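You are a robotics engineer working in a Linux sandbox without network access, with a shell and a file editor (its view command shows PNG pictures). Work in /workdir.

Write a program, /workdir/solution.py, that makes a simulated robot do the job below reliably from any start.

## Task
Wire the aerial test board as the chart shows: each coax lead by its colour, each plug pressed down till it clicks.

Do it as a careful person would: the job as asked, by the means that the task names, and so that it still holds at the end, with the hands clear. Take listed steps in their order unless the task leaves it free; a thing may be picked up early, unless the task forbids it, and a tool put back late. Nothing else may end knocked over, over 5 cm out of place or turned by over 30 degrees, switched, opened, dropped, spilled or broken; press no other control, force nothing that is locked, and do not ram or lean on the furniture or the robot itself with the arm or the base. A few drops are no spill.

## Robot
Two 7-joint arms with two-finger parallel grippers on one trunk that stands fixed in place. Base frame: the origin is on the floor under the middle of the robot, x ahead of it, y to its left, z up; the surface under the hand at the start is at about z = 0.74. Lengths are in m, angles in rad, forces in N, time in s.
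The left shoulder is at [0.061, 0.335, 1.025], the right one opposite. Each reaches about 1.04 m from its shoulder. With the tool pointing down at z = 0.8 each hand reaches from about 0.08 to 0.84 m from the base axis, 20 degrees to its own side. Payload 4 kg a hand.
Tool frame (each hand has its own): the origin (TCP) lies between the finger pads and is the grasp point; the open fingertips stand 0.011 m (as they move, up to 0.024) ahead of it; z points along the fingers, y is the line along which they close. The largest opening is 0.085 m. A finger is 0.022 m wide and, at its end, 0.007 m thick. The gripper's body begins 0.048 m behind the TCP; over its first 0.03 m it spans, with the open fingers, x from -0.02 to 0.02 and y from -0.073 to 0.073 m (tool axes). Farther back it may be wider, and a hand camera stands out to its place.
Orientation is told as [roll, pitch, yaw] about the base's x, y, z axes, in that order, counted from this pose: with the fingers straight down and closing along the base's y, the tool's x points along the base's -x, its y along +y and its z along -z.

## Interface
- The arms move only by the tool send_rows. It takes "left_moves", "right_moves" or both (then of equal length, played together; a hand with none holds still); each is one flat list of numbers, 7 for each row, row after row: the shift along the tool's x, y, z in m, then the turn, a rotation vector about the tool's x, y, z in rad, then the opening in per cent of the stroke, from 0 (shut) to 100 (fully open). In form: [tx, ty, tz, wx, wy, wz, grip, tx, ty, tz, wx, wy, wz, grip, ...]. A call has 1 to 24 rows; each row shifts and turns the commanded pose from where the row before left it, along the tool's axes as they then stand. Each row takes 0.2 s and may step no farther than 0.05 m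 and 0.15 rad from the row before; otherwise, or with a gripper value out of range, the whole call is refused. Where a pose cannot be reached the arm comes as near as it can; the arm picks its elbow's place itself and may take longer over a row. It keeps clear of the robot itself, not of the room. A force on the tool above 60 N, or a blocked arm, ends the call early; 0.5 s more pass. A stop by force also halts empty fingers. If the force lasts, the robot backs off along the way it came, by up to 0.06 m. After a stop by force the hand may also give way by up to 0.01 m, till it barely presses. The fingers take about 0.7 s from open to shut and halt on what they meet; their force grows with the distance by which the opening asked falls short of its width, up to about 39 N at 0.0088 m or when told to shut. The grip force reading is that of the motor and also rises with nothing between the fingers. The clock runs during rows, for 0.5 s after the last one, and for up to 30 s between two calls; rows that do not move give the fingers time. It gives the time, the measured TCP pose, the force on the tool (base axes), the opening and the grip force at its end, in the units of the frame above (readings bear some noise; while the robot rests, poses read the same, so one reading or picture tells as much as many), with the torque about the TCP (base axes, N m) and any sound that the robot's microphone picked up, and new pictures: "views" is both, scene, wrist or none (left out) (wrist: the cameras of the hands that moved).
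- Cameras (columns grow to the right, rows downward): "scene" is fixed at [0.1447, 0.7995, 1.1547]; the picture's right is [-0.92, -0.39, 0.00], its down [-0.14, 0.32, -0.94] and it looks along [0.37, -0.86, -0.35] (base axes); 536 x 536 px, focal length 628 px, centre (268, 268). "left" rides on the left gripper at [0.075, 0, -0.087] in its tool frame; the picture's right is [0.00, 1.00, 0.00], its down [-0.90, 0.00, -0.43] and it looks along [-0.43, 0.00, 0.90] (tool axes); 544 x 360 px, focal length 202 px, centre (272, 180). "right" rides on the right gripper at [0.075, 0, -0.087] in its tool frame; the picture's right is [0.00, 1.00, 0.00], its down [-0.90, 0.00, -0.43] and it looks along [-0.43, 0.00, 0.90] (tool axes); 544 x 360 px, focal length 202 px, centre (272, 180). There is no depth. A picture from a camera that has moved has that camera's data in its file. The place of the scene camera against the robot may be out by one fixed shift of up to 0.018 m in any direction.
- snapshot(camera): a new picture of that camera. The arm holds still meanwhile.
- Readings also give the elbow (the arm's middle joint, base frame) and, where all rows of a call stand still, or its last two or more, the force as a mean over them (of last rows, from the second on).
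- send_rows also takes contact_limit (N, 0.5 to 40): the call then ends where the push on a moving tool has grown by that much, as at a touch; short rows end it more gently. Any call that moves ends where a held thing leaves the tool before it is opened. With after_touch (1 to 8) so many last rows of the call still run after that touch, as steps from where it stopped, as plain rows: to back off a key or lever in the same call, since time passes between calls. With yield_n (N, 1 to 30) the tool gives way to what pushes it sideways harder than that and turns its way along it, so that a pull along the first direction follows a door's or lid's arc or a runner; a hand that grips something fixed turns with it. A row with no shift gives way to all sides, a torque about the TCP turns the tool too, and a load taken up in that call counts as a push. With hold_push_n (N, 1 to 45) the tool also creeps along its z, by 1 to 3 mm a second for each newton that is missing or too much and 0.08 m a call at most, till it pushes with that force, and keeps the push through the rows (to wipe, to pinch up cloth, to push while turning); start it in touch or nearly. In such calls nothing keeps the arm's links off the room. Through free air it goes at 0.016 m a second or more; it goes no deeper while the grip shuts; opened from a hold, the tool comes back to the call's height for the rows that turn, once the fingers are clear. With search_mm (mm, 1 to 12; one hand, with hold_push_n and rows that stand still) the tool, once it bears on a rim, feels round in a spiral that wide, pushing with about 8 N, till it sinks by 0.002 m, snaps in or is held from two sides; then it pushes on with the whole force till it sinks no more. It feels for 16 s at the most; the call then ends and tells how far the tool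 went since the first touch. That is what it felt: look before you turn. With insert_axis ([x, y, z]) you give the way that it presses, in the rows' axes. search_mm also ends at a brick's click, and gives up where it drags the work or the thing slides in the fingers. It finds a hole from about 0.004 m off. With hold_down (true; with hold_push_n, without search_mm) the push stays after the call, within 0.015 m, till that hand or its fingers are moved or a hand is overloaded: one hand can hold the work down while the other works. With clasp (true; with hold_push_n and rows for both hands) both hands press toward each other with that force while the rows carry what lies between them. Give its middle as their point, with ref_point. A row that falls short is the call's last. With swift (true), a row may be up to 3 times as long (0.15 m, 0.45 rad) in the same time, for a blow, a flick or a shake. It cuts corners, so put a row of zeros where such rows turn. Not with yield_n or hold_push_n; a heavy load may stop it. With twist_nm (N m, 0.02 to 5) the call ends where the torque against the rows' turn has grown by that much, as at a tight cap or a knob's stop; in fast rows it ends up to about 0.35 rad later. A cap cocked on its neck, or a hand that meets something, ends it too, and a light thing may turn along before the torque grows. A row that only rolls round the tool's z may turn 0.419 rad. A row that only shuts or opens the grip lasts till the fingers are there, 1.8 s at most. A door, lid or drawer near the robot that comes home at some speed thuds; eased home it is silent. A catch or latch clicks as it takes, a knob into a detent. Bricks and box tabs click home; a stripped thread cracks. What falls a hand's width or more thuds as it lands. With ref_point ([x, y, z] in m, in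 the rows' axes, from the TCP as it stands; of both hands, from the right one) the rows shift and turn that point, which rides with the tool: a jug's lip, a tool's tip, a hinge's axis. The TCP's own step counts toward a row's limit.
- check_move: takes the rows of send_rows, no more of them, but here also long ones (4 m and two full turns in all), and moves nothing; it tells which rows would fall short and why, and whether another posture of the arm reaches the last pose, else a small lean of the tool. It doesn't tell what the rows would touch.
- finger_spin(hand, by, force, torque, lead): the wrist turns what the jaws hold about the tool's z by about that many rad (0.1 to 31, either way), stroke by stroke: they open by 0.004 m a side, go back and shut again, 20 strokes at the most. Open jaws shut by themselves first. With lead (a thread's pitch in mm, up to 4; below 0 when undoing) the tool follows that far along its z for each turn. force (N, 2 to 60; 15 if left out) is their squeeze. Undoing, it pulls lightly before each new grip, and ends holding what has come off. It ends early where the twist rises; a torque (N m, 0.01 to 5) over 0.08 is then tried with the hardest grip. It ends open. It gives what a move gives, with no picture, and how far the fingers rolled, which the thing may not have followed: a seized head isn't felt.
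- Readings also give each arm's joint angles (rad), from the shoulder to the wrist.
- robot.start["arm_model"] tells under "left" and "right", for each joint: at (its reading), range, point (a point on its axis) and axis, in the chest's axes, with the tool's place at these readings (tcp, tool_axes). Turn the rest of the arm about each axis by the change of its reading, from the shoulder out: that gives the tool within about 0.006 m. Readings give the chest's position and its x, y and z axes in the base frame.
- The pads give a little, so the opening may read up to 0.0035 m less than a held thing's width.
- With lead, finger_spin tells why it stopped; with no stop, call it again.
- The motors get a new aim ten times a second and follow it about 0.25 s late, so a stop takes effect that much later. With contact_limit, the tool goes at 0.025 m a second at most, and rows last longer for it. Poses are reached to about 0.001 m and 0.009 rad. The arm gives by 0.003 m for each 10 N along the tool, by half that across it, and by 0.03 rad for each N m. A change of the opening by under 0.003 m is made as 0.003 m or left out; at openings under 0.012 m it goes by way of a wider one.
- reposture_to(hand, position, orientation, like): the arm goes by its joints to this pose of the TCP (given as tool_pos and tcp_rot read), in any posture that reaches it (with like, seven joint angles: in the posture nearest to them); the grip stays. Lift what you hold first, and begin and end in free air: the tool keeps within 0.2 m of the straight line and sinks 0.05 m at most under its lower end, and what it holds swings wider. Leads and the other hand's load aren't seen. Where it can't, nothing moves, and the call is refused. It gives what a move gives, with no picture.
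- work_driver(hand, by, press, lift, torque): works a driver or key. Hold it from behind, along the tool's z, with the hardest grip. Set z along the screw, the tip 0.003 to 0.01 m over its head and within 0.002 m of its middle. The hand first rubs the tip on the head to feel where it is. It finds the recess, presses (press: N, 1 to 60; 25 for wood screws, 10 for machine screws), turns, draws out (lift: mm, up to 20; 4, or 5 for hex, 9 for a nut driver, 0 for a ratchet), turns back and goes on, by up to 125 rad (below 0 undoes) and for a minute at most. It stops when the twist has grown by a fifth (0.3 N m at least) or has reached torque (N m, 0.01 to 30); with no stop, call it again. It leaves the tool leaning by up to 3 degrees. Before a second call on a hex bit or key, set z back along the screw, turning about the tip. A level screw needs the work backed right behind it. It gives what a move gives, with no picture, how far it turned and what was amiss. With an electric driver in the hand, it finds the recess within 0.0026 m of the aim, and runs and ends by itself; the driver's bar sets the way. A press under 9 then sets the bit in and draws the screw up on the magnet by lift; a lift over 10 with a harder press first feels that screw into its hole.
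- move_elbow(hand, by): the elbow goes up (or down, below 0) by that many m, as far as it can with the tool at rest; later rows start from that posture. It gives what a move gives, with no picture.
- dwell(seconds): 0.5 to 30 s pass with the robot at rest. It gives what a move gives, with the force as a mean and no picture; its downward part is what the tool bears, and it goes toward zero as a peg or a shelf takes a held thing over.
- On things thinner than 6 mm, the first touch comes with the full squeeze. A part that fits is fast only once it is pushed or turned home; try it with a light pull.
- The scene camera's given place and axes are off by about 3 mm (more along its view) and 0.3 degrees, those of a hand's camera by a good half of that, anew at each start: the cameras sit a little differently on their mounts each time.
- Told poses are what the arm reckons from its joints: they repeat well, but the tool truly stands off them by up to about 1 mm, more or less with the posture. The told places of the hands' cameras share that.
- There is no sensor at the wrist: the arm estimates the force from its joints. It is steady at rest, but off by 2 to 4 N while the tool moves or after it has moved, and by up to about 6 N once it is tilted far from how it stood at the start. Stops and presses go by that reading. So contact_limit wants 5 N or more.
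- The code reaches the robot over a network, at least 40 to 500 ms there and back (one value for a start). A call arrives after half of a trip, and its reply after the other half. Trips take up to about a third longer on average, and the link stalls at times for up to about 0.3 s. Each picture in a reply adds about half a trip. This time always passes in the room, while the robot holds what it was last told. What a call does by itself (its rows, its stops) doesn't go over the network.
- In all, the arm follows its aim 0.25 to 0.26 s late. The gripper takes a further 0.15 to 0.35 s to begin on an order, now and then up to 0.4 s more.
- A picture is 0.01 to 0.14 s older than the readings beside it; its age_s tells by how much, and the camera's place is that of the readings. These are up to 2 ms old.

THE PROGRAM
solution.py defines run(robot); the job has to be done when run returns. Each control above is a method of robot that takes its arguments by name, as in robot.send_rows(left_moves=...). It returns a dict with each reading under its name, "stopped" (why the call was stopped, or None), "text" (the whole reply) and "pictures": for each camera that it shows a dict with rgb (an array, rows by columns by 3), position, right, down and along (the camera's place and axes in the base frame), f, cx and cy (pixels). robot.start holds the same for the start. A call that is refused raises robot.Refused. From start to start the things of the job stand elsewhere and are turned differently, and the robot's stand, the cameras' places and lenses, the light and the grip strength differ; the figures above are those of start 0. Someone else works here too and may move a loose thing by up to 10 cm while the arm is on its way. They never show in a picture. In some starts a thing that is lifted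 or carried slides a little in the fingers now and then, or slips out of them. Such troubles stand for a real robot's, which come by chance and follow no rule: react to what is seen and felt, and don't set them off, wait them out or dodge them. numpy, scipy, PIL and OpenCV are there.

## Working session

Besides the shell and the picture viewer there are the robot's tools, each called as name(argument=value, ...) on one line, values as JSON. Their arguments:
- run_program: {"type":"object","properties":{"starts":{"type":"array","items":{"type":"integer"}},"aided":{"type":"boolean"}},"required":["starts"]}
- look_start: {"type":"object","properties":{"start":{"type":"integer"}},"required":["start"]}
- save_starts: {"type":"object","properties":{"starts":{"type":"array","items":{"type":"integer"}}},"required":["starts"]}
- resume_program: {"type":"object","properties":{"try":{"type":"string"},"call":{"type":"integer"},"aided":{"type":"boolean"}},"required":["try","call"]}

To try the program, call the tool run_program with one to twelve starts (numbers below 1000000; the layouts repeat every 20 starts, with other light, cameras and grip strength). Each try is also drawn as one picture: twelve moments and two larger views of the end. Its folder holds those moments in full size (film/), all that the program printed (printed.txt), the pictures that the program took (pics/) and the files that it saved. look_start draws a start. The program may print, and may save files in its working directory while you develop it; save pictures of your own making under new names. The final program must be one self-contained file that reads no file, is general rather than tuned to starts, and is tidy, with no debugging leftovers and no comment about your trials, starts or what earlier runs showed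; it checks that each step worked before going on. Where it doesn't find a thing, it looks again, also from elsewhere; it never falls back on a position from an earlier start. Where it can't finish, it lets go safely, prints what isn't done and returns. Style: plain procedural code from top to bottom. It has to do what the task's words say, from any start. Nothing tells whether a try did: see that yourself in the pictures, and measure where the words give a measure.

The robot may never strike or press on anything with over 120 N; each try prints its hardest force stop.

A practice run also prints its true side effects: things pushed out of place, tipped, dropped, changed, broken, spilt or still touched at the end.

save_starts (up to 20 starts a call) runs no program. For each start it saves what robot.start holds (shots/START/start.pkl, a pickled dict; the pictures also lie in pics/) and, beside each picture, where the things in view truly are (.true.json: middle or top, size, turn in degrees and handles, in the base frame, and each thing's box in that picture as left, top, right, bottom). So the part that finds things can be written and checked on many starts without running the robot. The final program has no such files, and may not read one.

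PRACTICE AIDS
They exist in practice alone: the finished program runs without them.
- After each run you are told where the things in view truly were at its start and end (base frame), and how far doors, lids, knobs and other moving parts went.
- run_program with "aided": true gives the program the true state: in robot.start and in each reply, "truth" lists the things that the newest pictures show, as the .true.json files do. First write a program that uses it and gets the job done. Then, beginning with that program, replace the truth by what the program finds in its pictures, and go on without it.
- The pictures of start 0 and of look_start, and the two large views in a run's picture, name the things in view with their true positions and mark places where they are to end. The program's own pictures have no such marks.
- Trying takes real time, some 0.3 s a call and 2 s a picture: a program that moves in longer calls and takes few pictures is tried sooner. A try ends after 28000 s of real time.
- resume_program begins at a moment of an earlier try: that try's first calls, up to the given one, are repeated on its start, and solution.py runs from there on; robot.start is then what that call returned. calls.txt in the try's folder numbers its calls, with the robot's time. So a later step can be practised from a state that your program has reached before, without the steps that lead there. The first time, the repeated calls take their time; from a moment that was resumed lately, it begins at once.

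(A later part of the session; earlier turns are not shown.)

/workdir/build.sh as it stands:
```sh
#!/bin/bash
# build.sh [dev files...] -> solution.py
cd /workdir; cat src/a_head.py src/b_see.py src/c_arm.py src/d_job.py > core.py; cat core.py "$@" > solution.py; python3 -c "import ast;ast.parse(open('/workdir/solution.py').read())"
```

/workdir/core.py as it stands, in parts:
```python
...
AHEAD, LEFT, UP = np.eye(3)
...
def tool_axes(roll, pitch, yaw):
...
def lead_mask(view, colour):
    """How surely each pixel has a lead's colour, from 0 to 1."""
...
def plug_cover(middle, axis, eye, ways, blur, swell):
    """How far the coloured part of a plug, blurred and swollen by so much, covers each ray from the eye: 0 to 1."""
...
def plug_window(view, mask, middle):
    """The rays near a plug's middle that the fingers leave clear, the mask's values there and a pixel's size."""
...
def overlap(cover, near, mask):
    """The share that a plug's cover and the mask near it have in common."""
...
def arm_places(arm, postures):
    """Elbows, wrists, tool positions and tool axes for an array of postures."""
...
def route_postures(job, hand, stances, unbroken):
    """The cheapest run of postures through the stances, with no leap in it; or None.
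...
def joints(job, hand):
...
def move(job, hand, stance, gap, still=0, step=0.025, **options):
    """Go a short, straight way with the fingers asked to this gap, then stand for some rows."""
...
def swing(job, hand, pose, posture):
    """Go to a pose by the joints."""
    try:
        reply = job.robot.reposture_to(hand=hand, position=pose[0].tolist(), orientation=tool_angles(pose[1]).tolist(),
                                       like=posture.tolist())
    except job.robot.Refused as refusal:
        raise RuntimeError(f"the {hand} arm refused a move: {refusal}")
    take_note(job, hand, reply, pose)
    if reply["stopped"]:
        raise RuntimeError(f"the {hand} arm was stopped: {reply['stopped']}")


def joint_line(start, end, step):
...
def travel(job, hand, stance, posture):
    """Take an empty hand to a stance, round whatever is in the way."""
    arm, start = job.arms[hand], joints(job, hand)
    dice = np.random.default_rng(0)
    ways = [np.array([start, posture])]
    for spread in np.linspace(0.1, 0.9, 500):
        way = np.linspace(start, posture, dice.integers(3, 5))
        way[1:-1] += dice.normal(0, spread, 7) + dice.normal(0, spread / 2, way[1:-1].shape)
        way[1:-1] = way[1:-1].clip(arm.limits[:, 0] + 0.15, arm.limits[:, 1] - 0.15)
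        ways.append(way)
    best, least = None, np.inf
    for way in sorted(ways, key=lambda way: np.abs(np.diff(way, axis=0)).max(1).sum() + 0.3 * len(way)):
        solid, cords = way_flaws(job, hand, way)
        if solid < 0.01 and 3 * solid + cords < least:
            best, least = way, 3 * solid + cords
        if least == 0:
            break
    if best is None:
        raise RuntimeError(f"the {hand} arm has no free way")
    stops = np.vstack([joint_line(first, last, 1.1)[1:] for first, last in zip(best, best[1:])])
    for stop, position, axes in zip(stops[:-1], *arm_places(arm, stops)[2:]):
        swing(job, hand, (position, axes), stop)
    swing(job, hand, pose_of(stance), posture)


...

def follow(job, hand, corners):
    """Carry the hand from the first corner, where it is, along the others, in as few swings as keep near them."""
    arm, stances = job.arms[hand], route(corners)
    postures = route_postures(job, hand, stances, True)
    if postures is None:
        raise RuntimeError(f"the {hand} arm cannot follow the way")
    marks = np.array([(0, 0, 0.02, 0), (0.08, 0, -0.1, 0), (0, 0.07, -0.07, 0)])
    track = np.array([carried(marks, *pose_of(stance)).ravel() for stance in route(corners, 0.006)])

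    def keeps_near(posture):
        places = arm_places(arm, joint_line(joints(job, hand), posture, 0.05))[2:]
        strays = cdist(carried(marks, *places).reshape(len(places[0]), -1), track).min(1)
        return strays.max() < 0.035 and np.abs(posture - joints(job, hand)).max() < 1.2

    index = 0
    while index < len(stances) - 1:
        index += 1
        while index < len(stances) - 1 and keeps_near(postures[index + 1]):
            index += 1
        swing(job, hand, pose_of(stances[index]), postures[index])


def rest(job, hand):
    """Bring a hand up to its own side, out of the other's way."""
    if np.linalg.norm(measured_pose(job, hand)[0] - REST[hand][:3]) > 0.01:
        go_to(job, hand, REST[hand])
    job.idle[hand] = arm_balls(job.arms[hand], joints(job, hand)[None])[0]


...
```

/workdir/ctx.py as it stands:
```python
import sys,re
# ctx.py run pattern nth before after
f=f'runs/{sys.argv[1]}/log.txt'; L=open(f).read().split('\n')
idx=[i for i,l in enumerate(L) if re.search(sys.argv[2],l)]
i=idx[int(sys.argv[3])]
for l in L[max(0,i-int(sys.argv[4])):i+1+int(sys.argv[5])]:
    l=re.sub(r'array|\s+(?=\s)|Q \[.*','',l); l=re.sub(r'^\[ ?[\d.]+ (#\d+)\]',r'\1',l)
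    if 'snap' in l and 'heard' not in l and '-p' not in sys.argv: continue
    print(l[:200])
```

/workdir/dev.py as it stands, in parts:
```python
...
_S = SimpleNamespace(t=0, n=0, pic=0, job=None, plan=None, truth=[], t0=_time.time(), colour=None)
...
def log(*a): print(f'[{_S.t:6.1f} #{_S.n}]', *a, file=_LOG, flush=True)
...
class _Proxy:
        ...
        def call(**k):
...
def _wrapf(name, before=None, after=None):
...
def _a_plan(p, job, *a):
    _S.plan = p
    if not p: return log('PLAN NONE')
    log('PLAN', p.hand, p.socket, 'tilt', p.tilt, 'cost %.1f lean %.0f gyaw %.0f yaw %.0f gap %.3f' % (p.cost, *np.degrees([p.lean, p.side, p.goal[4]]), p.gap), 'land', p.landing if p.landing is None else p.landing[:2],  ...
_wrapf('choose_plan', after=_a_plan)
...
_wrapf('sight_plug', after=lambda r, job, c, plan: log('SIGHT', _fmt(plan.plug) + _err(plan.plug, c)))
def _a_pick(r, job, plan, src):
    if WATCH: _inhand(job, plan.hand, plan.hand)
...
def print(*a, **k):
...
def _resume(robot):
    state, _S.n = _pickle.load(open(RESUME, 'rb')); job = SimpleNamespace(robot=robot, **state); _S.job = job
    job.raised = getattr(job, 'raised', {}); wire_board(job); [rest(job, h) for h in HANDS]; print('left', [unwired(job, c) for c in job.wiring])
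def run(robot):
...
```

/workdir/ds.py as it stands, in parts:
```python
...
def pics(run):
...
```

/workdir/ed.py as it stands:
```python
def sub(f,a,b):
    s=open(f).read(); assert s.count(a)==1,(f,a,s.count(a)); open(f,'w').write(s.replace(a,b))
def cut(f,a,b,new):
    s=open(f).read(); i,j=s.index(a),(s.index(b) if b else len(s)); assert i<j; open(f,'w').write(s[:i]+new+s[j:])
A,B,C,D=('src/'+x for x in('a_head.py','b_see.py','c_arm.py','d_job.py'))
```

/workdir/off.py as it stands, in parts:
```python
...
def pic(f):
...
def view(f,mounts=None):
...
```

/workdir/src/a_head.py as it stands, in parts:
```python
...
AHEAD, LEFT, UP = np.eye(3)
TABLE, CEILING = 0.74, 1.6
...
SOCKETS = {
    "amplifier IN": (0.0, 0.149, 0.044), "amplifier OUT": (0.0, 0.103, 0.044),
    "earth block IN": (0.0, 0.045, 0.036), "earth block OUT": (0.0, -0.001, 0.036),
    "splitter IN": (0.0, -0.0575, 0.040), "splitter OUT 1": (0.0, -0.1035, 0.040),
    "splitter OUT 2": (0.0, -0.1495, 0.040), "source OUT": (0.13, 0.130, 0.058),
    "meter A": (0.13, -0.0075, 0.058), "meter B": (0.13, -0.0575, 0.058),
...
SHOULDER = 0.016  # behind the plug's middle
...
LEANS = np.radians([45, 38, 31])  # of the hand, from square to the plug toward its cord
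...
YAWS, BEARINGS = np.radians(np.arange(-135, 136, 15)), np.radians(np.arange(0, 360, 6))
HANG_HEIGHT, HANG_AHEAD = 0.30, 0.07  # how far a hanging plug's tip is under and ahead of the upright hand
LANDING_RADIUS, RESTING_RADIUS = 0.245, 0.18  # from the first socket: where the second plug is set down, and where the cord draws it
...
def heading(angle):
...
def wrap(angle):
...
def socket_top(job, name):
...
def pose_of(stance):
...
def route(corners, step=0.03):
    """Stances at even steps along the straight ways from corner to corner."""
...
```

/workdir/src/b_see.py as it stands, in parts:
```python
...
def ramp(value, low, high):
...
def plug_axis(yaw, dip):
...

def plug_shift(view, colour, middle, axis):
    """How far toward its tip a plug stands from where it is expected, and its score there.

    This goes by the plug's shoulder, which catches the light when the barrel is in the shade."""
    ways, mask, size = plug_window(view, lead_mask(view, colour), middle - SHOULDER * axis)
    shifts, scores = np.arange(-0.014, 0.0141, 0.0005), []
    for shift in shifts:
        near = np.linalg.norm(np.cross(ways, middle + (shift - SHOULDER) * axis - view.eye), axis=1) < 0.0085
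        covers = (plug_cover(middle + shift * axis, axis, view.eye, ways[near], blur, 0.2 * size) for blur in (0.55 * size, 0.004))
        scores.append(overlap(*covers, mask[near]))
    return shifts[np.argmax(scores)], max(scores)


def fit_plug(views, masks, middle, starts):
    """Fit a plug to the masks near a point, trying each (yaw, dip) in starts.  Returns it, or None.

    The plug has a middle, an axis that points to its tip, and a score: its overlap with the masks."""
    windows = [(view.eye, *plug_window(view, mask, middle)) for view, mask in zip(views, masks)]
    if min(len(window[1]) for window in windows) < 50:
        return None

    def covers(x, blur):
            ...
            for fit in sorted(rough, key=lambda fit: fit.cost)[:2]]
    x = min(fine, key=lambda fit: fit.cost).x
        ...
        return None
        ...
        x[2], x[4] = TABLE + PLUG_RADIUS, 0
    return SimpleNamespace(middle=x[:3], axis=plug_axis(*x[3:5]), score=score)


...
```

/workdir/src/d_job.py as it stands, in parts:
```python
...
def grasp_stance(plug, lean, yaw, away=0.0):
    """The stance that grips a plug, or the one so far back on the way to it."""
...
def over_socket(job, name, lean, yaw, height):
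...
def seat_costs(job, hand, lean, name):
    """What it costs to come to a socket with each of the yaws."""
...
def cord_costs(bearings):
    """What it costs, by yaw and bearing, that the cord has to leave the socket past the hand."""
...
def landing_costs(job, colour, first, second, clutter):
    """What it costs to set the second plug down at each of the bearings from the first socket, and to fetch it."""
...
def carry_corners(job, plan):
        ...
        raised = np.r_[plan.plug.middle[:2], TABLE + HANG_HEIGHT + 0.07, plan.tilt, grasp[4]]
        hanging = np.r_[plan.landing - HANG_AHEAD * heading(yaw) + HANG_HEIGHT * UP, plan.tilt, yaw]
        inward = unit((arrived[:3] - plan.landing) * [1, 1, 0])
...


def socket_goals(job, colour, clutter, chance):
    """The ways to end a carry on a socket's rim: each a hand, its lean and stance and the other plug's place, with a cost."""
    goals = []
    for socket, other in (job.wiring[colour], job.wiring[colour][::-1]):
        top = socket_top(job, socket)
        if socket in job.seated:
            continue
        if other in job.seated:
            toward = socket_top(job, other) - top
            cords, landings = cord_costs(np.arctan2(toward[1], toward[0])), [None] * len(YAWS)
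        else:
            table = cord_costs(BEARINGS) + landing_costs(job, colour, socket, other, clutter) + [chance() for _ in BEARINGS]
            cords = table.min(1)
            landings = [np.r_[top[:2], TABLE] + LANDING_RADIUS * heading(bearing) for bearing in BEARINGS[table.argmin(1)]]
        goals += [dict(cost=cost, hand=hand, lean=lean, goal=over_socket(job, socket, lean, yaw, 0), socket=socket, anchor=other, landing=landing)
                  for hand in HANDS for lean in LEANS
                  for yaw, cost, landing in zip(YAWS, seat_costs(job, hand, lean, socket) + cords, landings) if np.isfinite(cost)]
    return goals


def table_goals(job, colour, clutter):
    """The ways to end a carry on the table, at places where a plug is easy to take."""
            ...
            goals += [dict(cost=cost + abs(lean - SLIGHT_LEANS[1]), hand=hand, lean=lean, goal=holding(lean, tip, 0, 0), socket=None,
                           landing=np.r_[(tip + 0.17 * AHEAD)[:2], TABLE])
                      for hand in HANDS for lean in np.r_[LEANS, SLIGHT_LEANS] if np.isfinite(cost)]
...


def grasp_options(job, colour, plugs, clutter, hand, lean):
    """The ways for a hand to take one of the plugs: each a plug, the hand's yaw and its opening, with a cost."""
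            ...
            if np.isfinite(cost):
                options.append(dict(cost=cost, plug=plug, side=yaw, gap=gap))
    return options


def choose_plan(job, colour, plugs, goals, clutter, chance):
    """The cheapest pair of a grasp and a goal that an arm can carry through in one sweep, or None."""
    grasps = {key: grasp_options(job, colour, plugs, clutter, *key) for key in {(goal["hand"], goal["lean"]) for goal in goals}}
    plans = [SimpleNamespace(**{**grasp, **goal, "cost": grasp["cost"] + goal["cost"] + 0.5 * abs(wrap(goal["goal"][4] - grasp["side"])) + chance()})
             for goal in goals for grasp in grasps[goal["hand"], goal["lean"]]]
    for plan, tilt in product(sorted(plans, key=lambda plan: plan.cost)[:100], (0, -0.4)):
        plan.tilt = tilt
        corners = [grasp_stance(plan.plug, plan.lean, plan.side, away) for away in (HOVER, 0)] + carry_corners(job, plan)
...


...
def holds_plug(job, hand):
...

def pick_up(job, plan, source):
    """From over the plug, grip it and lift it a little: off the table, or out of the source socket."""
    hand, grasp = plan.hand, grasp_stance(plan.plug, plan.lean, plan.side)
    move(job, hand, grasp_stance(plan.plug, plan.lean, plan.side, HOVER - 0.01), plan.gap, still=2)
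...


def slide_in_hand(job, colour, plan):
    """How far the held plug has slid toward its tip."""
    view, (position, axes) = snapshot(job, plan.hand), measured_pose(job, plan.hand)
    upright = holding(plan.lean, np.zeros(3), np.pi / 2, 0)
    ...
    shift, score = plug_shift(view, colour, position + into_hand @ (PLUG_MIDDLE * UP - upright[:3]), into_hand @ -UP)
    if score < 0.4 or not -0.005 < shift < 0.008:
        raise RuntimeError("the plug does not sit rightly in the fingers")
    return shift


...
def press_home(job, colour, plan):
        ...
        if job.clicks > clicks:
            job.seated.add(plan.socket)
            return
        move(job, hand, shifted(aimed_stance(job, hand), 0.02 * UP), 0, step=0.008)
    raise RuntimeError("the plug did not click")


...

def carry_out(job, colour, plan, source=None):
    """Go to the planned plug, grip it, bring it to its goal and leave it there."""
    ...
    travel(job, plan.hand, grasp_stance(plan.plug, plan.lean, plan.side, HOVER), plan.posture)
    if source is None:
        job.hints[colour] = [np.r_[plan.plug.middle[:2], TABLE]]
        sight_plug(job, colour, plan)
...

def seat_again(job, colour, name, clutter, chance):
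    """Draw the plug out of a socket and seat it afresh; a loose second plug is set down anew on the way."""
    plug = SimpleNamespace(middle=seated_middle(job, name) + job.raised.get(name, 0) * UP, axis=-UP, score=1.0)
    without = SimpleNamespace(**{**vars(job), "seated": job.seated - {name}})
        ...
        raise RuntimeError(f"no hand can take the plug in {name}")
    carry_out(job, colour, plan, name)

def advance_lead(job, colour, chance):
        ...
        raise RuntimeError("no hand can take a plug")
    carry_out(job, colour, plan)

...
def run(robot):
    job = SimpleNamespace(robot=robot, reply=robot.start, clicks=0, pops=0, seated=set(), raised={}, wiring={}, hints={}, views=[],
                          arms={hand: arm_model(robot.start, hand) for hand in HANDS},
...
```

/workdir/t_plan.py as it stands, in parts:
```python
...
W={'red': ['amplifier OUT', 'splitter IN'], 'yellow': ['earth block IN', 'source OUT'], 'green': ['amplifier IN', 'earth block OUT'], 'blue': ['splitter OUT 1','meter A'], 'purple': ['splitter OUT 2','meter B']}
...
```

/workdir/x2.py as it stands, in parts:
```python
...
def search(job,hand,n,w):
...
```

View /workdir/v/v.png

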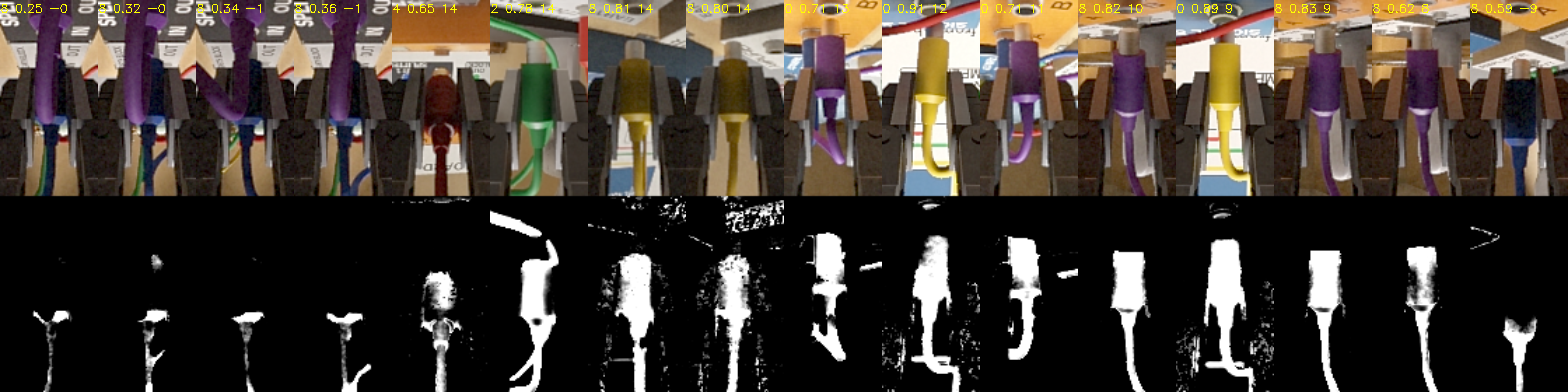

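```bash
cd /workdir && cat > t_hand2.py <<'E'
from ds import *
import core
rows=[]
for s in (0,1,2,4,7,8):
    P=pics(f'runs/015_start{s}');last=None
    st=pickle.load(open(sorted(glob.glob(f'runs/015_start{s}/state_*.pkl'))[0],'rb'))[0]
    L=open(f'runs/015_start{s}/log.txt').read().split('\n')
    for i,l in enumerate(L):
        m=re.search(r'snap (left|right) pic (\d+)',l)
        if m: last=int(m[2])
        m=re.search(r'\] shift (\w+) \[(.*?)\] \[(.*?)\]',l)
        if m and float(m[2].split()[2])>0.813 and 'snap' in L[i-1]:
            v=view(P[last-1],st['mounts']);mid=np.array(m[2].split(),float);t=np.nan
            pit=np.radians(float(re.search(r'\] \[(.*?)\] F',L[i-2])[1].split()[1]))
            for x in L[i+1:i+5]:
                k=re.search(r'INHAND off \[(.*?)\]',x)
                if k: t=np.array(k[1].split(),float)@(-UP@tool_axes(0,pit,0))
            rows.append((s,m[1],P[last-1],v,mid,t))
def ps(view,colour,middle,axis,SH,rad,sw):
    ways, mask, size = plug_window(view, lead_mask(view, colour), middle - SH * axis)
    shifts, scores = np.arange(-0.014, 0.0141, 0.0005), []
    for shift in shifts:
        near = np.linalg.norm(np.cross(ways, middle + (shift - SH) * axis - view.eye), axis=1) < rad
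        covers = (plug_cover(middle + shift * axis, axis, view.eye, ways[near], blur, sw * size) for blur in (0.55 * size, 0.004))
        scores.append(overlap(*covers, mask[near]))
    return shifts[np.argmax(scores)], max(scores)
T=np.array([r[5] for r in rows]);ok=~np.isnan(T)
for a in((.016,.0085,.2),(.018,.011,.2),(.02,.012,.2),(.02,.012,.7),(.022,.013,.7),(.016,.012,.7),(0,.03,.2)):
    R=np.array([ps(v,c,mid,-UP,*a) for s,c,f,v,mid,t in rows]);e=(R[:,0]*1000-T)[ok]
    print(a,'err',np.percentile(e,[0,5,25,50,75,95,100]).round(1),'at ends',(abs(R[:,0])>.0137).sum(),'score',np.percentile(R[:,1],[2,5,10,25,50]).round(2))
E
python3 t_hand2.py
```

```text
(0.016, 0.0085, 0.2) err [-1.9 -0.2  0.7  1.4  1.9  3.  12.8] at ends 6 score [0.33 0.41 0.52 0.69 0.85]
(0.018, 0.011, 0.2) err [-1.9 -0.1  1.   1.9  3.3  4.9  6.3] at ends 5 score [0.3  0.34 0.49 0.64 0.81]
(0.02, 0.012, 0.2) err [-2.1 -0.2  1.   1.9  3.   5.2  6.8] at ends 3 score [0.3  0.34 0.5  0.65 0.79]
(0.02, 0.012, 0.7) err [-0.9  0.8  2.1  4.7  6.2  7.9  9.6] at ends 4 score [0.28 0.32 0.47 0.62 0.79]
(0.022, 0.013, 0.7) err [-0.1  0.9  2.4  5.4  6.9  8.4  9.8] at ends 5 score [0.29 0.33 0.48 0.62 0.76]
(0.016, 0.012, 0.7) err [-5.2  0.3  2.   3.3  4.4  5.4  6.6] at ends 6 score [0.24 0.28 0.41 0.54 0.81]
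(0, 0.03, 0.2) err [-3.5 -1.4 -0.7 -0.   0.3  1.1  1.9] at ends 16 score [0.14 0.16 0.26 0.46 0.79]
```

```bash
cd /workdir && python3 - <<'E'
from ed import *
cut(B,"def plug_shift(","def fit_plug",'''def plug_shift(view, colour, middle, axis):
    """How far toward its tip a plug stands from where it is expected, and its score there.

    The shoulder makes half of the score, since it catches the light when the barrel is in the shade."""
    ways, mask, size = plug_window(view, lead_mask(view, colour), middle)
    shifts, scores = np.arange(-0.014, 0.0141, 0.0005), []
    for shift in shifts:
        layers = np.array([plug_cover(middle + shift * axis, axis, view.eye, ways, blur, 0.2 * size) for blur in (0.55 * size, 0.004)] + [mask])
        shoulder = np.linalg.norm(np.cross(ways, middle + (shift - SHOULDER) * axis - view.eye), axis=1) < 0.0085
        scores.append((overlap(*layers) + overlap(*layers[:, shoulder])) / 2)
    return shifts[np.argmax(scores)], max(scores)


''')
cut('t_hand2.py',"def ps(","T=np.array","")
cut('t_hand2.py',"for a in","    print(a","for a in (0,):\n    R=np.array([plug_shift(v,c,mid,-UP) for s,c,f,v,mid,t in rows]);e=(R[:,0]*1000-T)[ok]\n")
E
./build.sh; python3 t_hand2.py; python3 t_hand.py | tail -3
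```

```text
0 err [-2.1 -0.4  0.4  0.8  1.4  2.1  2.8] at ends 3 score [0.23 0.28 0.39 0.55 0.81]
0 [('red', array([0.45, 0.61, 0.77, 0.85])), ('yellow', array([0.48, 0.78, 0.83, 0.85])), ('green', array([0.45, 0.66, 0.74, 0.77])), ('blue', array([0.  , 0.23, 0.3 , 0.56])), ('purple', array([0.  , 0.39, 0.47, 0.63]))] 29 178
(array([-14. , -11. ,  -7.5,  -6. ,  -5. ,  -4.5,  -3.5,  -3. ,  -2.5,  -2. ,  -1.5,  -1. ,  -0.5,   0. ,   0.5,   1. ,   1.5,   2. ,   2.5,   3.5,   7. ,   7.5,   8.5,
         9. ,   9.5,  11. ,  12.5,  14. ]), array([ 1,  1,  1,  1,  1,  1,  4,  4,  3,  7, 12, 19, 17, 21, 24, 31, 13,  5,  2,  1,  1,  1,  1,  1,  1,  1,  1,  2]))
```

```bash
cd /workdir && cat > pic.py <<'E'
import sys,os,re
from ds import pics
# pic.py scale cols run:call[:crop] ... -> the last picture at or before a call
fs=[]
for a in sys.argv[3:]:
    run,call,*crop=a.split(':');P=pics('runs/'+run);k=None
    for l in open(f'runs/{run}/log.txt'):
        m=re.search(r'#(\d+)\].*snap \w+ pic (\d+)',l)
        if m and int(m[1])<=int(call): k=int(m[2])
    fs.append(':'.join([P[k-1]]+crop))
os.system(f'python3 vw.py {sys.argv[1]} {sys.argv[2]} '+' '.join(fs))
E
python3 pic.py 1.4 2 015_start0:663 015_start0:668; python3 ctx.py 015_start7 "slipped out" 0 16 0 | cut -c1-220; python3 ctx.py 015_start4 "cannot follow" 0 24 0 | grep -E "PLAN|SIGHT|#27[2-4]|INHAND"| cut -c1-170
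```

```text
#162 PLAN NONE
#162 AGAIN blue splitter OUT 1
#162 PLAN right splitter OUT 1 tilt 0 cost 3.5 lean 38 gyaw -45 yaw -45 gap 0.032 land [ 0.4451 -0.3716] plug [ 0.5208 -0.1386 0.794 ]
#163 repo r [0.5581, -0.349, 1.229] [ 4. -40. -27.] F [-0.1, -0.3, -0.5] gap 0.0853 
#164 repo r [0.6183, -0.1712, 1.2141] [ -2. -56. -32.] F [0.1, 0.4, 0.3] gap 0.0853 
#165 repo r [0.5647, -0.0988, 1.0275] [ 1. -53. -41.] F [-0.6, 1.5, 1.0] gap 0.0853 
#166 repo r [0.4675, -0.0852, 0.8613] [ -0. -52. -45.] F [-0.7, 1.0, 0.5] gap 0.0853 
#167 send r [0.4719, -0.0898, 0.8544] [ 0. -52. -45.] F [-0.5, 1.2, 0.4] gap 0.032 
#168 send r [0.4971, -0.115, 0.8188] [ -0. -52. -45.] F [0.4, 0.6, -0.5] gap 0.032 
#169 send r [0.5073, -0.1252, 0.805] [ -0. -52. -45.] F [-0.4, 0.0, 0.3] gap 0.032 
#170 send r [0.5072, -0.1251, 0.8054] [ -0. -52. -45.] F [-0.8, -0.5, 1.0] gap 0.0148 
#171 send r [0.5073, -0.1256, 0.846] [ 0. -52. -45.] F [-0.2, 0.3, 0.8] gap 0.0058 heard: pop 
#172 send r [0.5069, -0.1249, 0.8457] [ 0. -52. -45.] F [-0.4, 1.2, 0.8] gap 0.032 
#173 send r [0.4819, -0.1001, 0.8734] [ 0. -52. -45.] F [-1.3, -0.1, -0.4] gap 0.032 
#174 send r [0.4602, -0.0778, 0.9575] [ 0. -52. -45.] F [-1.6, 0.9, -0.3] gap 0.032 
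#175 send r [0.4604, -0.0778, 0.9575] [ 0. -52. -45.] F [-1.0, 0.6, 0.0] gap 0.0853 
#175 PRINT blue lead: the plug slipped out of the fingers
#261 SIGHT [ 0.4443 -0.5267 0.7475] yaw -138 dip -0 score 0.87 ERR [ 0.3 -0.7 -0.5] dyaw 179 truedip 0
#267 INHAND off [-1.3 -0. -0.3] dip -1 want 0
#272 repo r [0.2762, -0.4048, 1.0595] [ 0. 0. -75.] F [-1.0, -0.4, 1.0] gap 0.0148 
#273 repo r [0.2764, -0.4042, 1.035] [ 0. 0. -75.] F [0.2, -1.4, -0.8] gap 0.0148 
#274 repo r [0.3047, -0.3813, 0.9379] [ 0. -13. -75.] F [-0.6, -2.6, -0.9] gap 0.0148 dq0.37 
#274 REFUSED reposture_to it found no way there; nothing moved
```

View /workdir/v/v.png

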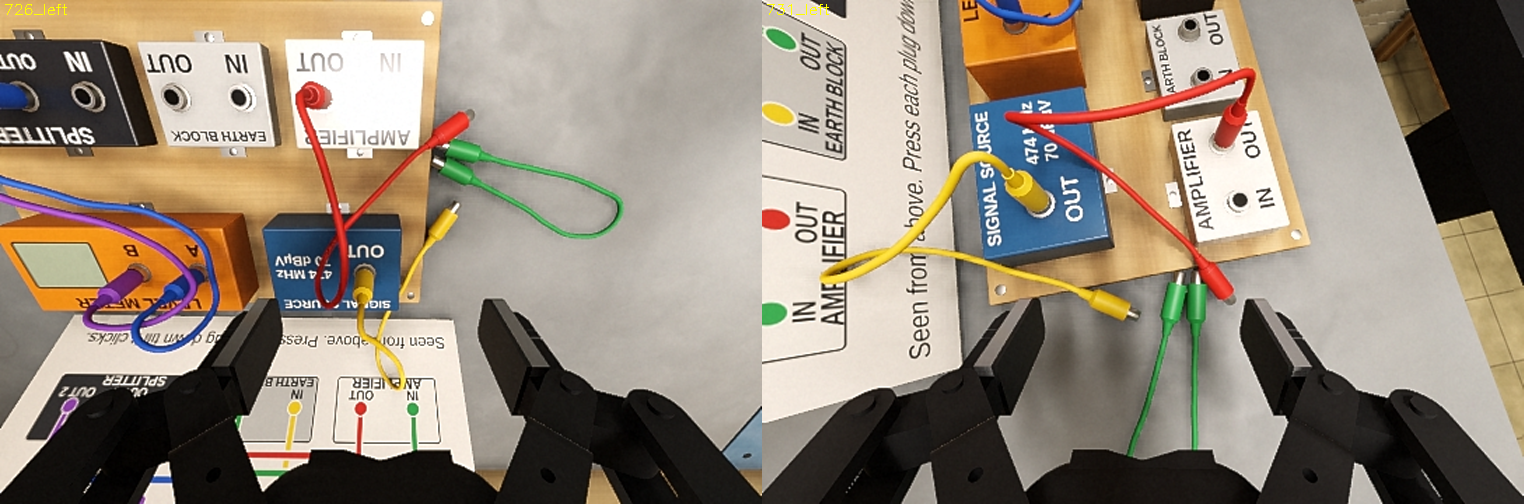

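```bash
cd /workdir && python3 - <<'E'
from ed import *
sub(A,"HANG_HEIGHT, HANG_AHEAD = 0.30, 0.07  # how far a hanging plug's tip is under and ahead of the upright hand",
      "HANG_HEIGHT, HANG_AHEAD, HANG_ASIDE = 0.30, 0.09, 0.045  # a hanging plug's tip: under and ahead of the upright hand, and toward the bend")
sub(D,"plan.landing - HANG_AHEAD * heading(yaw) + HANG_HEIGHT * UP","plan.landing - HANG_AHEAD * heading(yaw) - HANG_ASIDE * heading(yaw + plan.bend) + HANG_HEIGHT * UP")
cut(D,"def socket_goals(","def table_goals",'''def socket_goals(job, colour, clutter, chance):
    """The ways to end a carry on a socket's rim: each a hand, its lean and its stance, with a cost.

    For a first plug there is also a cost for each of the bearings at which the second may be set down."""
    goals = []
    for socket, other in (job.wiring[colour], job.wiring[colour][::-1]):
        if socket in job.seated:
            continue
        if other in job.seated:
            toward = socket_top(job, other) - socket_top(job, socket)
            cords, landings = cord_costs(np.arctan2(toward[1], toward[0])), [None] * len(YAWS)
        else:
            cords, landings = 0, cord_costs(BEARINGS) + landing_costs(job, colour, socket, other, clutter) + [chance() for _ in BEARINGS]
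        goals += [dict(cost=cost, hand=hand, lean=lean, goal=over_socket(job, socket, lean, yaw, 0), socket=socket, anchor=other,
                       landing=None, landings=row)
                  for hand in HANDS for lean in LEANS
                  for yaw, cost, row in zip(YAWS, seat_costs(job, hand, lean, socket) + cords, landings) if np.isfinite(cost)]
    return goals


''')
sub(D,"landing=np.r_[(tip + 0.17 * AHEAD)[:2], TABLE])","landing=np.r_[(tip + 0.17 * AHEAD)[:2], TABLE], landings=None)")
sub(D,'''def grasp_options(''','''def cord_bend(job, colour, plug, yaw, clutter):
    """The way, counted from the hand's yaw, in which the hairpin bend of the cord will lead from the upright plug."""
    if plug.socket:
        return job.bends[plug.socket] - yaw
    beside = (clutter[colour] - plug.middle) @ heading(yaw + np.pi / 2)
    return np.copysign(np.pi / 2, np.sign(beside[(np.abs(beside) > 0.012) & (np.abs(beside) < 0.12)]).sum())


def grasp_options(''')
sub(D,"options.append(dict(cost=cost, plug=plug, side=yaw, gap=gap))","options.append(dict(cost=cost, plug=plug, side=yaw, gap=gap, bend=cord_bend(job, colour, plug, yaw, clutter)))")
sub(D,'''def choose_plan(''','''def joined(job, grasp, goal):
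    """The plan made of a grasp and a goal.  A second plug only stays where it is set down if the cord bends that way."""
    plan = SimpleNamespace(**{**grasp, **goal})
    plan.cost = grasp["cost"] + goal["cost"] + 0.5 * abs(wrap(plan.goal[4] - plan.side))
    if plan.landings is not None:
        costs = plan.landings + 6 * ramp(np.abs(wrap(BEARINGS - plan.goal[4] - plan.bend)), 0.5, 2)
        plan.landing = np.r_[socket_top(job, plan.socket)[:2], TABLE] + LANDING_RADIUS * heading(BEARINGS[costs.argmin()])
        plan.cost += costs.min()
    return plan


def choose_plan(''')
cut(D,"    plans = [SimpleNamespace(**{**grasp, **goal, \"cost\"","        plan.tilt = tilt",'''    plans = [joined(job, grasp, goal) for goal in goals for grasp in grasps[goal["hand"], goal["lean"]]]
    plans = sorted((plan for plan in plans if np.isfinite(plan.cost)), key=lambda plan: plan.cost + chance())
    for plan, tilt in product(plans[:100], (0, -0.4)):
''')
sub(B,"axis=plug_axis(*x[3:5]), score=score)","axis=plug_axis(*x[3:5]), score=score, socket=None)")
sub(D,"axis=-UP, score=1.0)","axis=-UP, score=1.0, socket=name)")
sub(D,'carry_out(job, colour, plan, name)','carry_out(job, colour, plan)')
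sub(D,"def carry_out(job, colour, plan, source=None):","def carry_out(job, colour, plan):")
sub(D,"    if source is None:\n","    if plan.plug.socket is None:\n")
sub(D,"pick_up(job, plan, source)\n        follow","pick_up(job, plan)\n        follow")
sub(D,'''def pick_up(job, plan, source):
    """From over the plug, grip it and lift it a little: off the table, or out of the source socket."""
    hand, grasp = plan.hand, grasp_stance(plan.plug, plan.lean, plan.side)''','''def pick_up(job, plan):
    """From over the plug, grip it and lift it a little: off the table, or out of its socket."""
    hand, grasp, source = plan.hand, grasp_stance(plan.plug, plan.lean, plan.side), plan.plug.socket''')
sub(D,"            job.seated.add(plan.socket)\n","            job.seated.add(plan.socket)\n            job.bends[plan.socket] = plan.goal[4] + plan.bend\n")
sub(D,"raised={}, wiring","raised={}, bends={}, wiring")
sub(D,'''    """How far the held plug has slid toward its tip."""
''','''    """How far the held plug has slid toward its tip, as far as the hand's camera can tell."""
    if not holds_plug(job, plan.hand):
        raise RuntimeError("the plug slipped out of the fingers")
''')
sub(D,'''    if score < 0.4 or not -0.005 < shift < 0.008:
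''','''    if score < 0.2:
        return 0
    if not -0.008 < shift < 0.012:
''')
# follow with fall-back
cut(C,"def follow(","    marks = np.array",'''def follow(job, hand, corners):
    """Carry the hand from the first corner, where it is, along the others, in as few swings as keep near them.

    Where there is no swing, the hand goes on in rows."""
    arm, stances = job.arms[hand], route(corners)
    postures = route_postures(job, hand, stances, True)
''')
cut(C,"    index = 0\n    while index < len(stances) - 1:","def rest(",'''    index = 0
    while index < len(stances) - 1:
        index += 1
        while index < len(stances) - 1 and postures is not None and keeps_near(postures[index + 1]):
            index += 1
        if postures is None or not swing(job, hand, pose_of(stances[index]), postures[index]):
            if not move(job, hand, stances[index], 0):
                raise RuntimeError(f"the {hand} arm cannot follow the way")


''')
sub(C,'''    """Go to a pose by the joints."""''','''    """Go to a pose by the joints.  Returns whether the robot found a way there."""''')
sub(C,'''    except job.robot.Refused as refusal:
        raise RuntimeError(f"the {hand} arm refused a move: {refusal}")''','''    except job.robot.Refused:
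        return False''')
sub(C,'''stopped: {reply['stopped']}")
''','''stopped: {reply['stopped']}")
    return True
''')
sub(C,'''    for stop, position, axes in zip(stops[:-1], *arm_places(arm, stops)[2:]):
        swing(job, hand, (position, axes), stop)
    swing(job, hand, pose_of(stance), posture)
''','''    poses = list(zip(*arm_places(arm, stops)[2:]))[:-1] + [pose_of(stance)]
    if not all(swing(job, hand, pose, stop) for pose, stop in zip(poses, stops)):
        raise RuntimeError(f"the {hand} arm refused a move")
''')
sub('dev.py',"def _a_pick(r, job, plan, src):","def _a_pick(r, job, plan):")
sub('dev.py',"'land', p.landing if p.landing is None else p.landing[:2], 'plug', p.plug.middle)","'land', p.landing if p.landing is None else p.landing[:2], 'plug', p.plug.middle, 'bend %.0f' % np.degrees(wrap(p.bend)), 'top', socket_top(job, p.socket)[:2] if p.socket else '')")
sub('dev.py',"job.raised = getattr(job, 'raised', {});","job.bends = getattr(job, 'bends', {n: 0 for n in SOCKETS});")
E
cat > x1.py <<'E'
WATCH = 1
_S.bad = 0
MAXBAD = 3
def _count(*a):
    _S.bad += 1
    if _S.bad > MAXBAD: log('GIVE UP'); raise SystemExit
_wrapf('seat_again', before=_count)
_p2 = print
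def print(*a, **k):
    _p2(*a, **k)
    if not k: _count()
E
./build.sh dev.py x1.py; cat t_plan.py
```

```text
from core import *
import core,pickle,time,json,sys
np.set_printoptions(precision=3,suppress=True,linewidth=170)
W={'red': ['amplifier OUT', 'splitter IN'], 'yellow': ['earth block IN', 'source OUT'], 'green': ['amplifier IN', 'earth block OUT'], 'blue': ['splitter OUT 1','meter A'], 'purple': ['splitter OUT 2','meter B']}
class Fake:
    class Refused(Exception): pass
    def __init__(s,st): s.start=st; s.r=dict(st); s.t=0; s.n=0
    def reposture_to(s,hand,position,orientation,like):
        s.t+=1+np.abs(np.array(like)-s.r[hand+'_joint angles']).max()/0.33; s.n+=1
        s.r=dict(s.r); s.r[hand+'_joint angles']=like; s.r[hand+'_tool_pos']=position; s.r[hand+'_tcp_rot']=orientation; return s.r
    def send_rows(s,**k):
        h=list(k)[0][:-6];p,R=np.array(s.r[h+'_tool_pos']),tool_axes(*s.r[h+'_tcp_rot'])
        for r in np.reshape(k[h+'_moves'],(-1,7)): p=p+R@r[:3];R=R@Rotation.from_rotvec(r[3:6]).as_matrix();s.t+=.2
        Q=arm_postures(arm_model(s.start,h),(p,R));q=Q[np.linalg.norm(Q-s.r[h+'_joint angles'],axis=1).argmin()]
        s.r=dict(s.r); s.r[h+'_joint angles']=q; s.r[h+'_tool_pos']=p; s.r[h+'_tcp_rot']=tool_angles(R); return s.r
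def mkjob(i):
    st=pickle.load(open(f'shots/{i}/start.pkl','rb'));robot=Fake(st)
    job = SimpleNamespace(robot=robot, reply=robot.start, clicks=0, pops=0, seated=set(), wiring=W, hints={}, views=[],arms={hand: arm_model(robot.start, hand) for hand in HANDS})
    job.aims = {hand: measured_pose(job, hand) for hand in HANDS}
    job.idle = {hand: arm_balls(job.arms[hand], joints(job, hand)[None])[0] for hand in HANDS}
    V=[develop(st['pictures'][h]) for h in HANDS];job.board=fit_board(match_board(V)[0],list(zip(HANDS,V)))[0]
    th=[t for c in('left','right','scene') for t in json.load(open(f'shots/{i}/pics/000_{c}.true.json'))['things']]
    ch=[t for t in th if 'chart' in t['name']]
    job.chart=job.board+[0.22,0,0]
    if ch: y=np.radians(ch[0]['yaw']+90);job.chart=np.r_[(ch[0]['centre']-0.096*heading(y))[:2],y]
    P={c:{tuple(t['centre']):t for t in th if t['name']==c+' coax plug'} for c in W}
    P={c:[SimpleNamespace(middle=np.array(t['centre'])+[0,0,0.0005],axis=plug_axis(np.radians(t['yaw']-90),np.radians(90-t['tilt'])),score=0.9) for t in P[c].values()] for c in W}
    return job,P
if __name__=='__main__':
  for i in map(int,sys.argv[1:]):
    job,P=mkjob(i);print('\n',i,job.board[:2],end='')
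    for h in HANDS: rest(job,h)
    for c in lead_order(job):
        pl=P[c]
        for k in range(2):
            t=time.time();t0=job.robot.t;n0=job.robot.n
            try:
                if not pl: raise RuntimeError('unseen')
                plan=choose_plan(job,c,pl,socket_goals(job,c,{},lambda:0),{},lambda:0) or choose_plan(job,c,pl,table_goals(job,c,{}),{},lambda:0)
                if not plan or not plan.socket: raise RuntimeError('relay '+str(plan and (plan.hand,round(plan.lean,2))))
                t1=time.time()-t
                take_turn(job,plan.hand);travel(job,plan.hand,grasp_stance(plan.plug,plan.lean,plan.side,HOVER),plan.posture);ta=job.robot.t-t0
                cs=carry_corners(job,plan);move(job,plan.hand,cs[0],0);follow(job,plan.hand,cs);move(job,plan.hand,plan.goal,0);let_go(job,plan.hand,.03)
                L=None if plan.landing is None else from_base(job.board,plan.landing)[:2]
                print(' '+c[0]+str(list(SOCKETS).index(plan.socket))+plan.hand[0].upper()+'%.1f/%.0f/%.0f>%.0f'%(plan.cost,*np.degrees([plan.lean,plan.side,plan.goal[4]]))+('' if L is None else '@%.2f'%L[0]),end='')
                if k==0:
                    d=unit((plan.landing-socket_top(job,plan.socket))*[1,1,0]);pl=[SimpleNamespace(middle=plan.landing-0.065*d+0.013*UP,axis=unit(d-0.3*UP),score=.9)]
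            except RuntimeError as e: print(' '+c[0]+'FAIL:'+str(e)[:24],end='');pl=[]
            job.seated.add(plan.socket if pl else W[c][k])
    print(' T%.0f'%job.robot.t,end='')
```

```bash
cd /workdir && python3 - <<'E'
from ed import *
f='t_plan.py'
sub(f,"score=0.9) for t","score=0.9,socket=None) for t")
sub(f,"score=.9)]","score=.9,socket=None)]")
sub(f,"        pl=P[c]\n","        pl=P[c];CL={o:np.array([p.middle-x*p.axis for p in P[o] for x in np.arange(-.02,.14,.005)]).reshape(-1,3) for o in P if o==c or not set(W[o])&job.seated}\n")
sub(f,"choose_plan(job,c,pl,socket_goals(job,c,{},lambda:0),{},lambda:0) or choose_plan(job,c,pl,table_goals(job,c,{}),{},lambda:0)","choose_plan(job,c,pl,socket_goals(job,c,CL,lambda:0),CL,lambda:0) or choose_plan(job,c,pl,table_goals(job,c,CL),CL,lambda:0)")
sub(f,"'@%.2f'%L[0])","'@%.2f,%.0f'%(L[0],np.degrees(wrap(np.arctan2(*(plan.landing-socket_top(job,plan.socket))[1::-1])-plan.goal[4]-plan.bend))))")
E
(python3 t_plan.py 0 1 2 3 > /tmp/a.txt 2>&1 & python3 t_plan.py 4 5 6 7 > /tmp/b.txt 2>&1; wait; cat /tmp/a.txt /tmp/b.txt)
```

```text
 0 [ 0.471 -0.086] p9R2.1/38/25>-15@0.13,15 p6R1.1/45/90>90 b5R2.3/38/-3>-45@-0.08,27 b8R2.4/45/72>-60 y7L1.6/45/6>0@0.21,-18 y2R2.0/45/-108>-45 r1L2.6/31/-24>15@-0.08,3 r4L2.3/38/-72>0 g0L3.4/31/33>15@-0.05,-3 g3L2.3/38/-78>0 T305
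 1 [ 0.417 -0.035] p6R1.9/45/20>-105@0.18,-27 p9R1.8/45/138>120 b5R2.3/38/-5>-45@-0.08,27 b8R5.6/45/72>-60 y7L0.9/45/1>15@0.10,-9 y2R1.4/45/-84>-45 r1L2.8/45/13>15@-0.08,3 r4L2.4/45/-72>-15 g0L4.1/38/-34>-135@-0.08,-27 g3L2.4/38/-72>0 T303
 2 [ 0.42  -0.035] p6R1.5/45/-14>-105@0.20,-21 p9R1.2/45/144>135 b5R2.5/38/16>-45@-0.08,27 b8R2.4/45/72>-60 y7L1.0/38/2>45@-0.03,-3 y2R5.1/45/-48>-45 r1L2.0/45/10>15@-0.05,-3 r4L2.4/38/-78>0 g0L4.9/31/-1>-135@-0.08,-27 g3L2.4/38/-72>0 T313
 3 [ 0.417 -0.035] p6R0.8/38/-19>-45@-0.08,27 p9R1.7/45/72>135 b5R5.3/45/-16>-105@0.14,-39 b8L2.5/38/126>-120 y7L1.7/45/9>0@0.23,-24 y2R1.7/45/-114>-45 r1L2.8/38/-4>15@-0.08,3 r4L2.4/45/-72>-15 g0L4.4/45/25>15@-0.05,-3 g3L2.4/38/-78>0 T312
 4 [ 0.371 -0.135] p9R2.3/38/-9>-30@0.08,18 p6R3.7/38/78>90 b5R3.9/45/22>-105@0.16,-33 b8R3.0/38/132>-60 y7L1.2/38/-18>30@0.11,-24 y2R5.4/45/-84>-45 r1L1.8/45/8>0@0.12,-30 r4L2.8/45/-120>-15 g0R3.3/38/28>-15@0.08,-3 g3L2.9/45/-108>0 T329
 5 [0.469 0.014] p9R2.2/38/13>-15@0.13,15 p6R5.1/45/90>90 b5R2.4/45/30>-30@-0.08,12 b8L2.4/45/72>-60 y7L1.0/45/3>15@0.13,-15 y2L2.0/45/-90>15 r1L2.5/45/4>15@0.05,-27 r4L2.5/38/-102>0 g0L4.3/45/3>-135@-0.08,-27 g3R2.3/38/-72>0 T309
 6 [0.367 0.065] p6R0.8/38/-14>-45@-0.08,27 p9R1.6/45/72>135 b5R2.3/45/-3>-30@-0.08,12 b8R2.6/45/72>-60 y7L1.4/45/20>30@0.08,-18 y2R1.6/45/-78>-15 rFAIL:unseen rFAIL:unseen g0L4.3/45/-37>-135@-0.08,-27 g3R2.7/45/-72>0 T268
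 7 [ 0.521 -0.035] p6R1.2/45/-33>-30@-0.08,12 p9R2.2/45/72>120 b5R2.7/38/-1>-30@-0.08,12 b8R2.4/45/72>-60 yFAIL:relay ('left', np.float6 yFAIL:unseen r1L2.1/38/35>0@0.10,-24 r4L2.6/38/-114>0 g0L4.0/31/-35>15@-0.05,-3 g3L2.3/38/-78>0 T240
```

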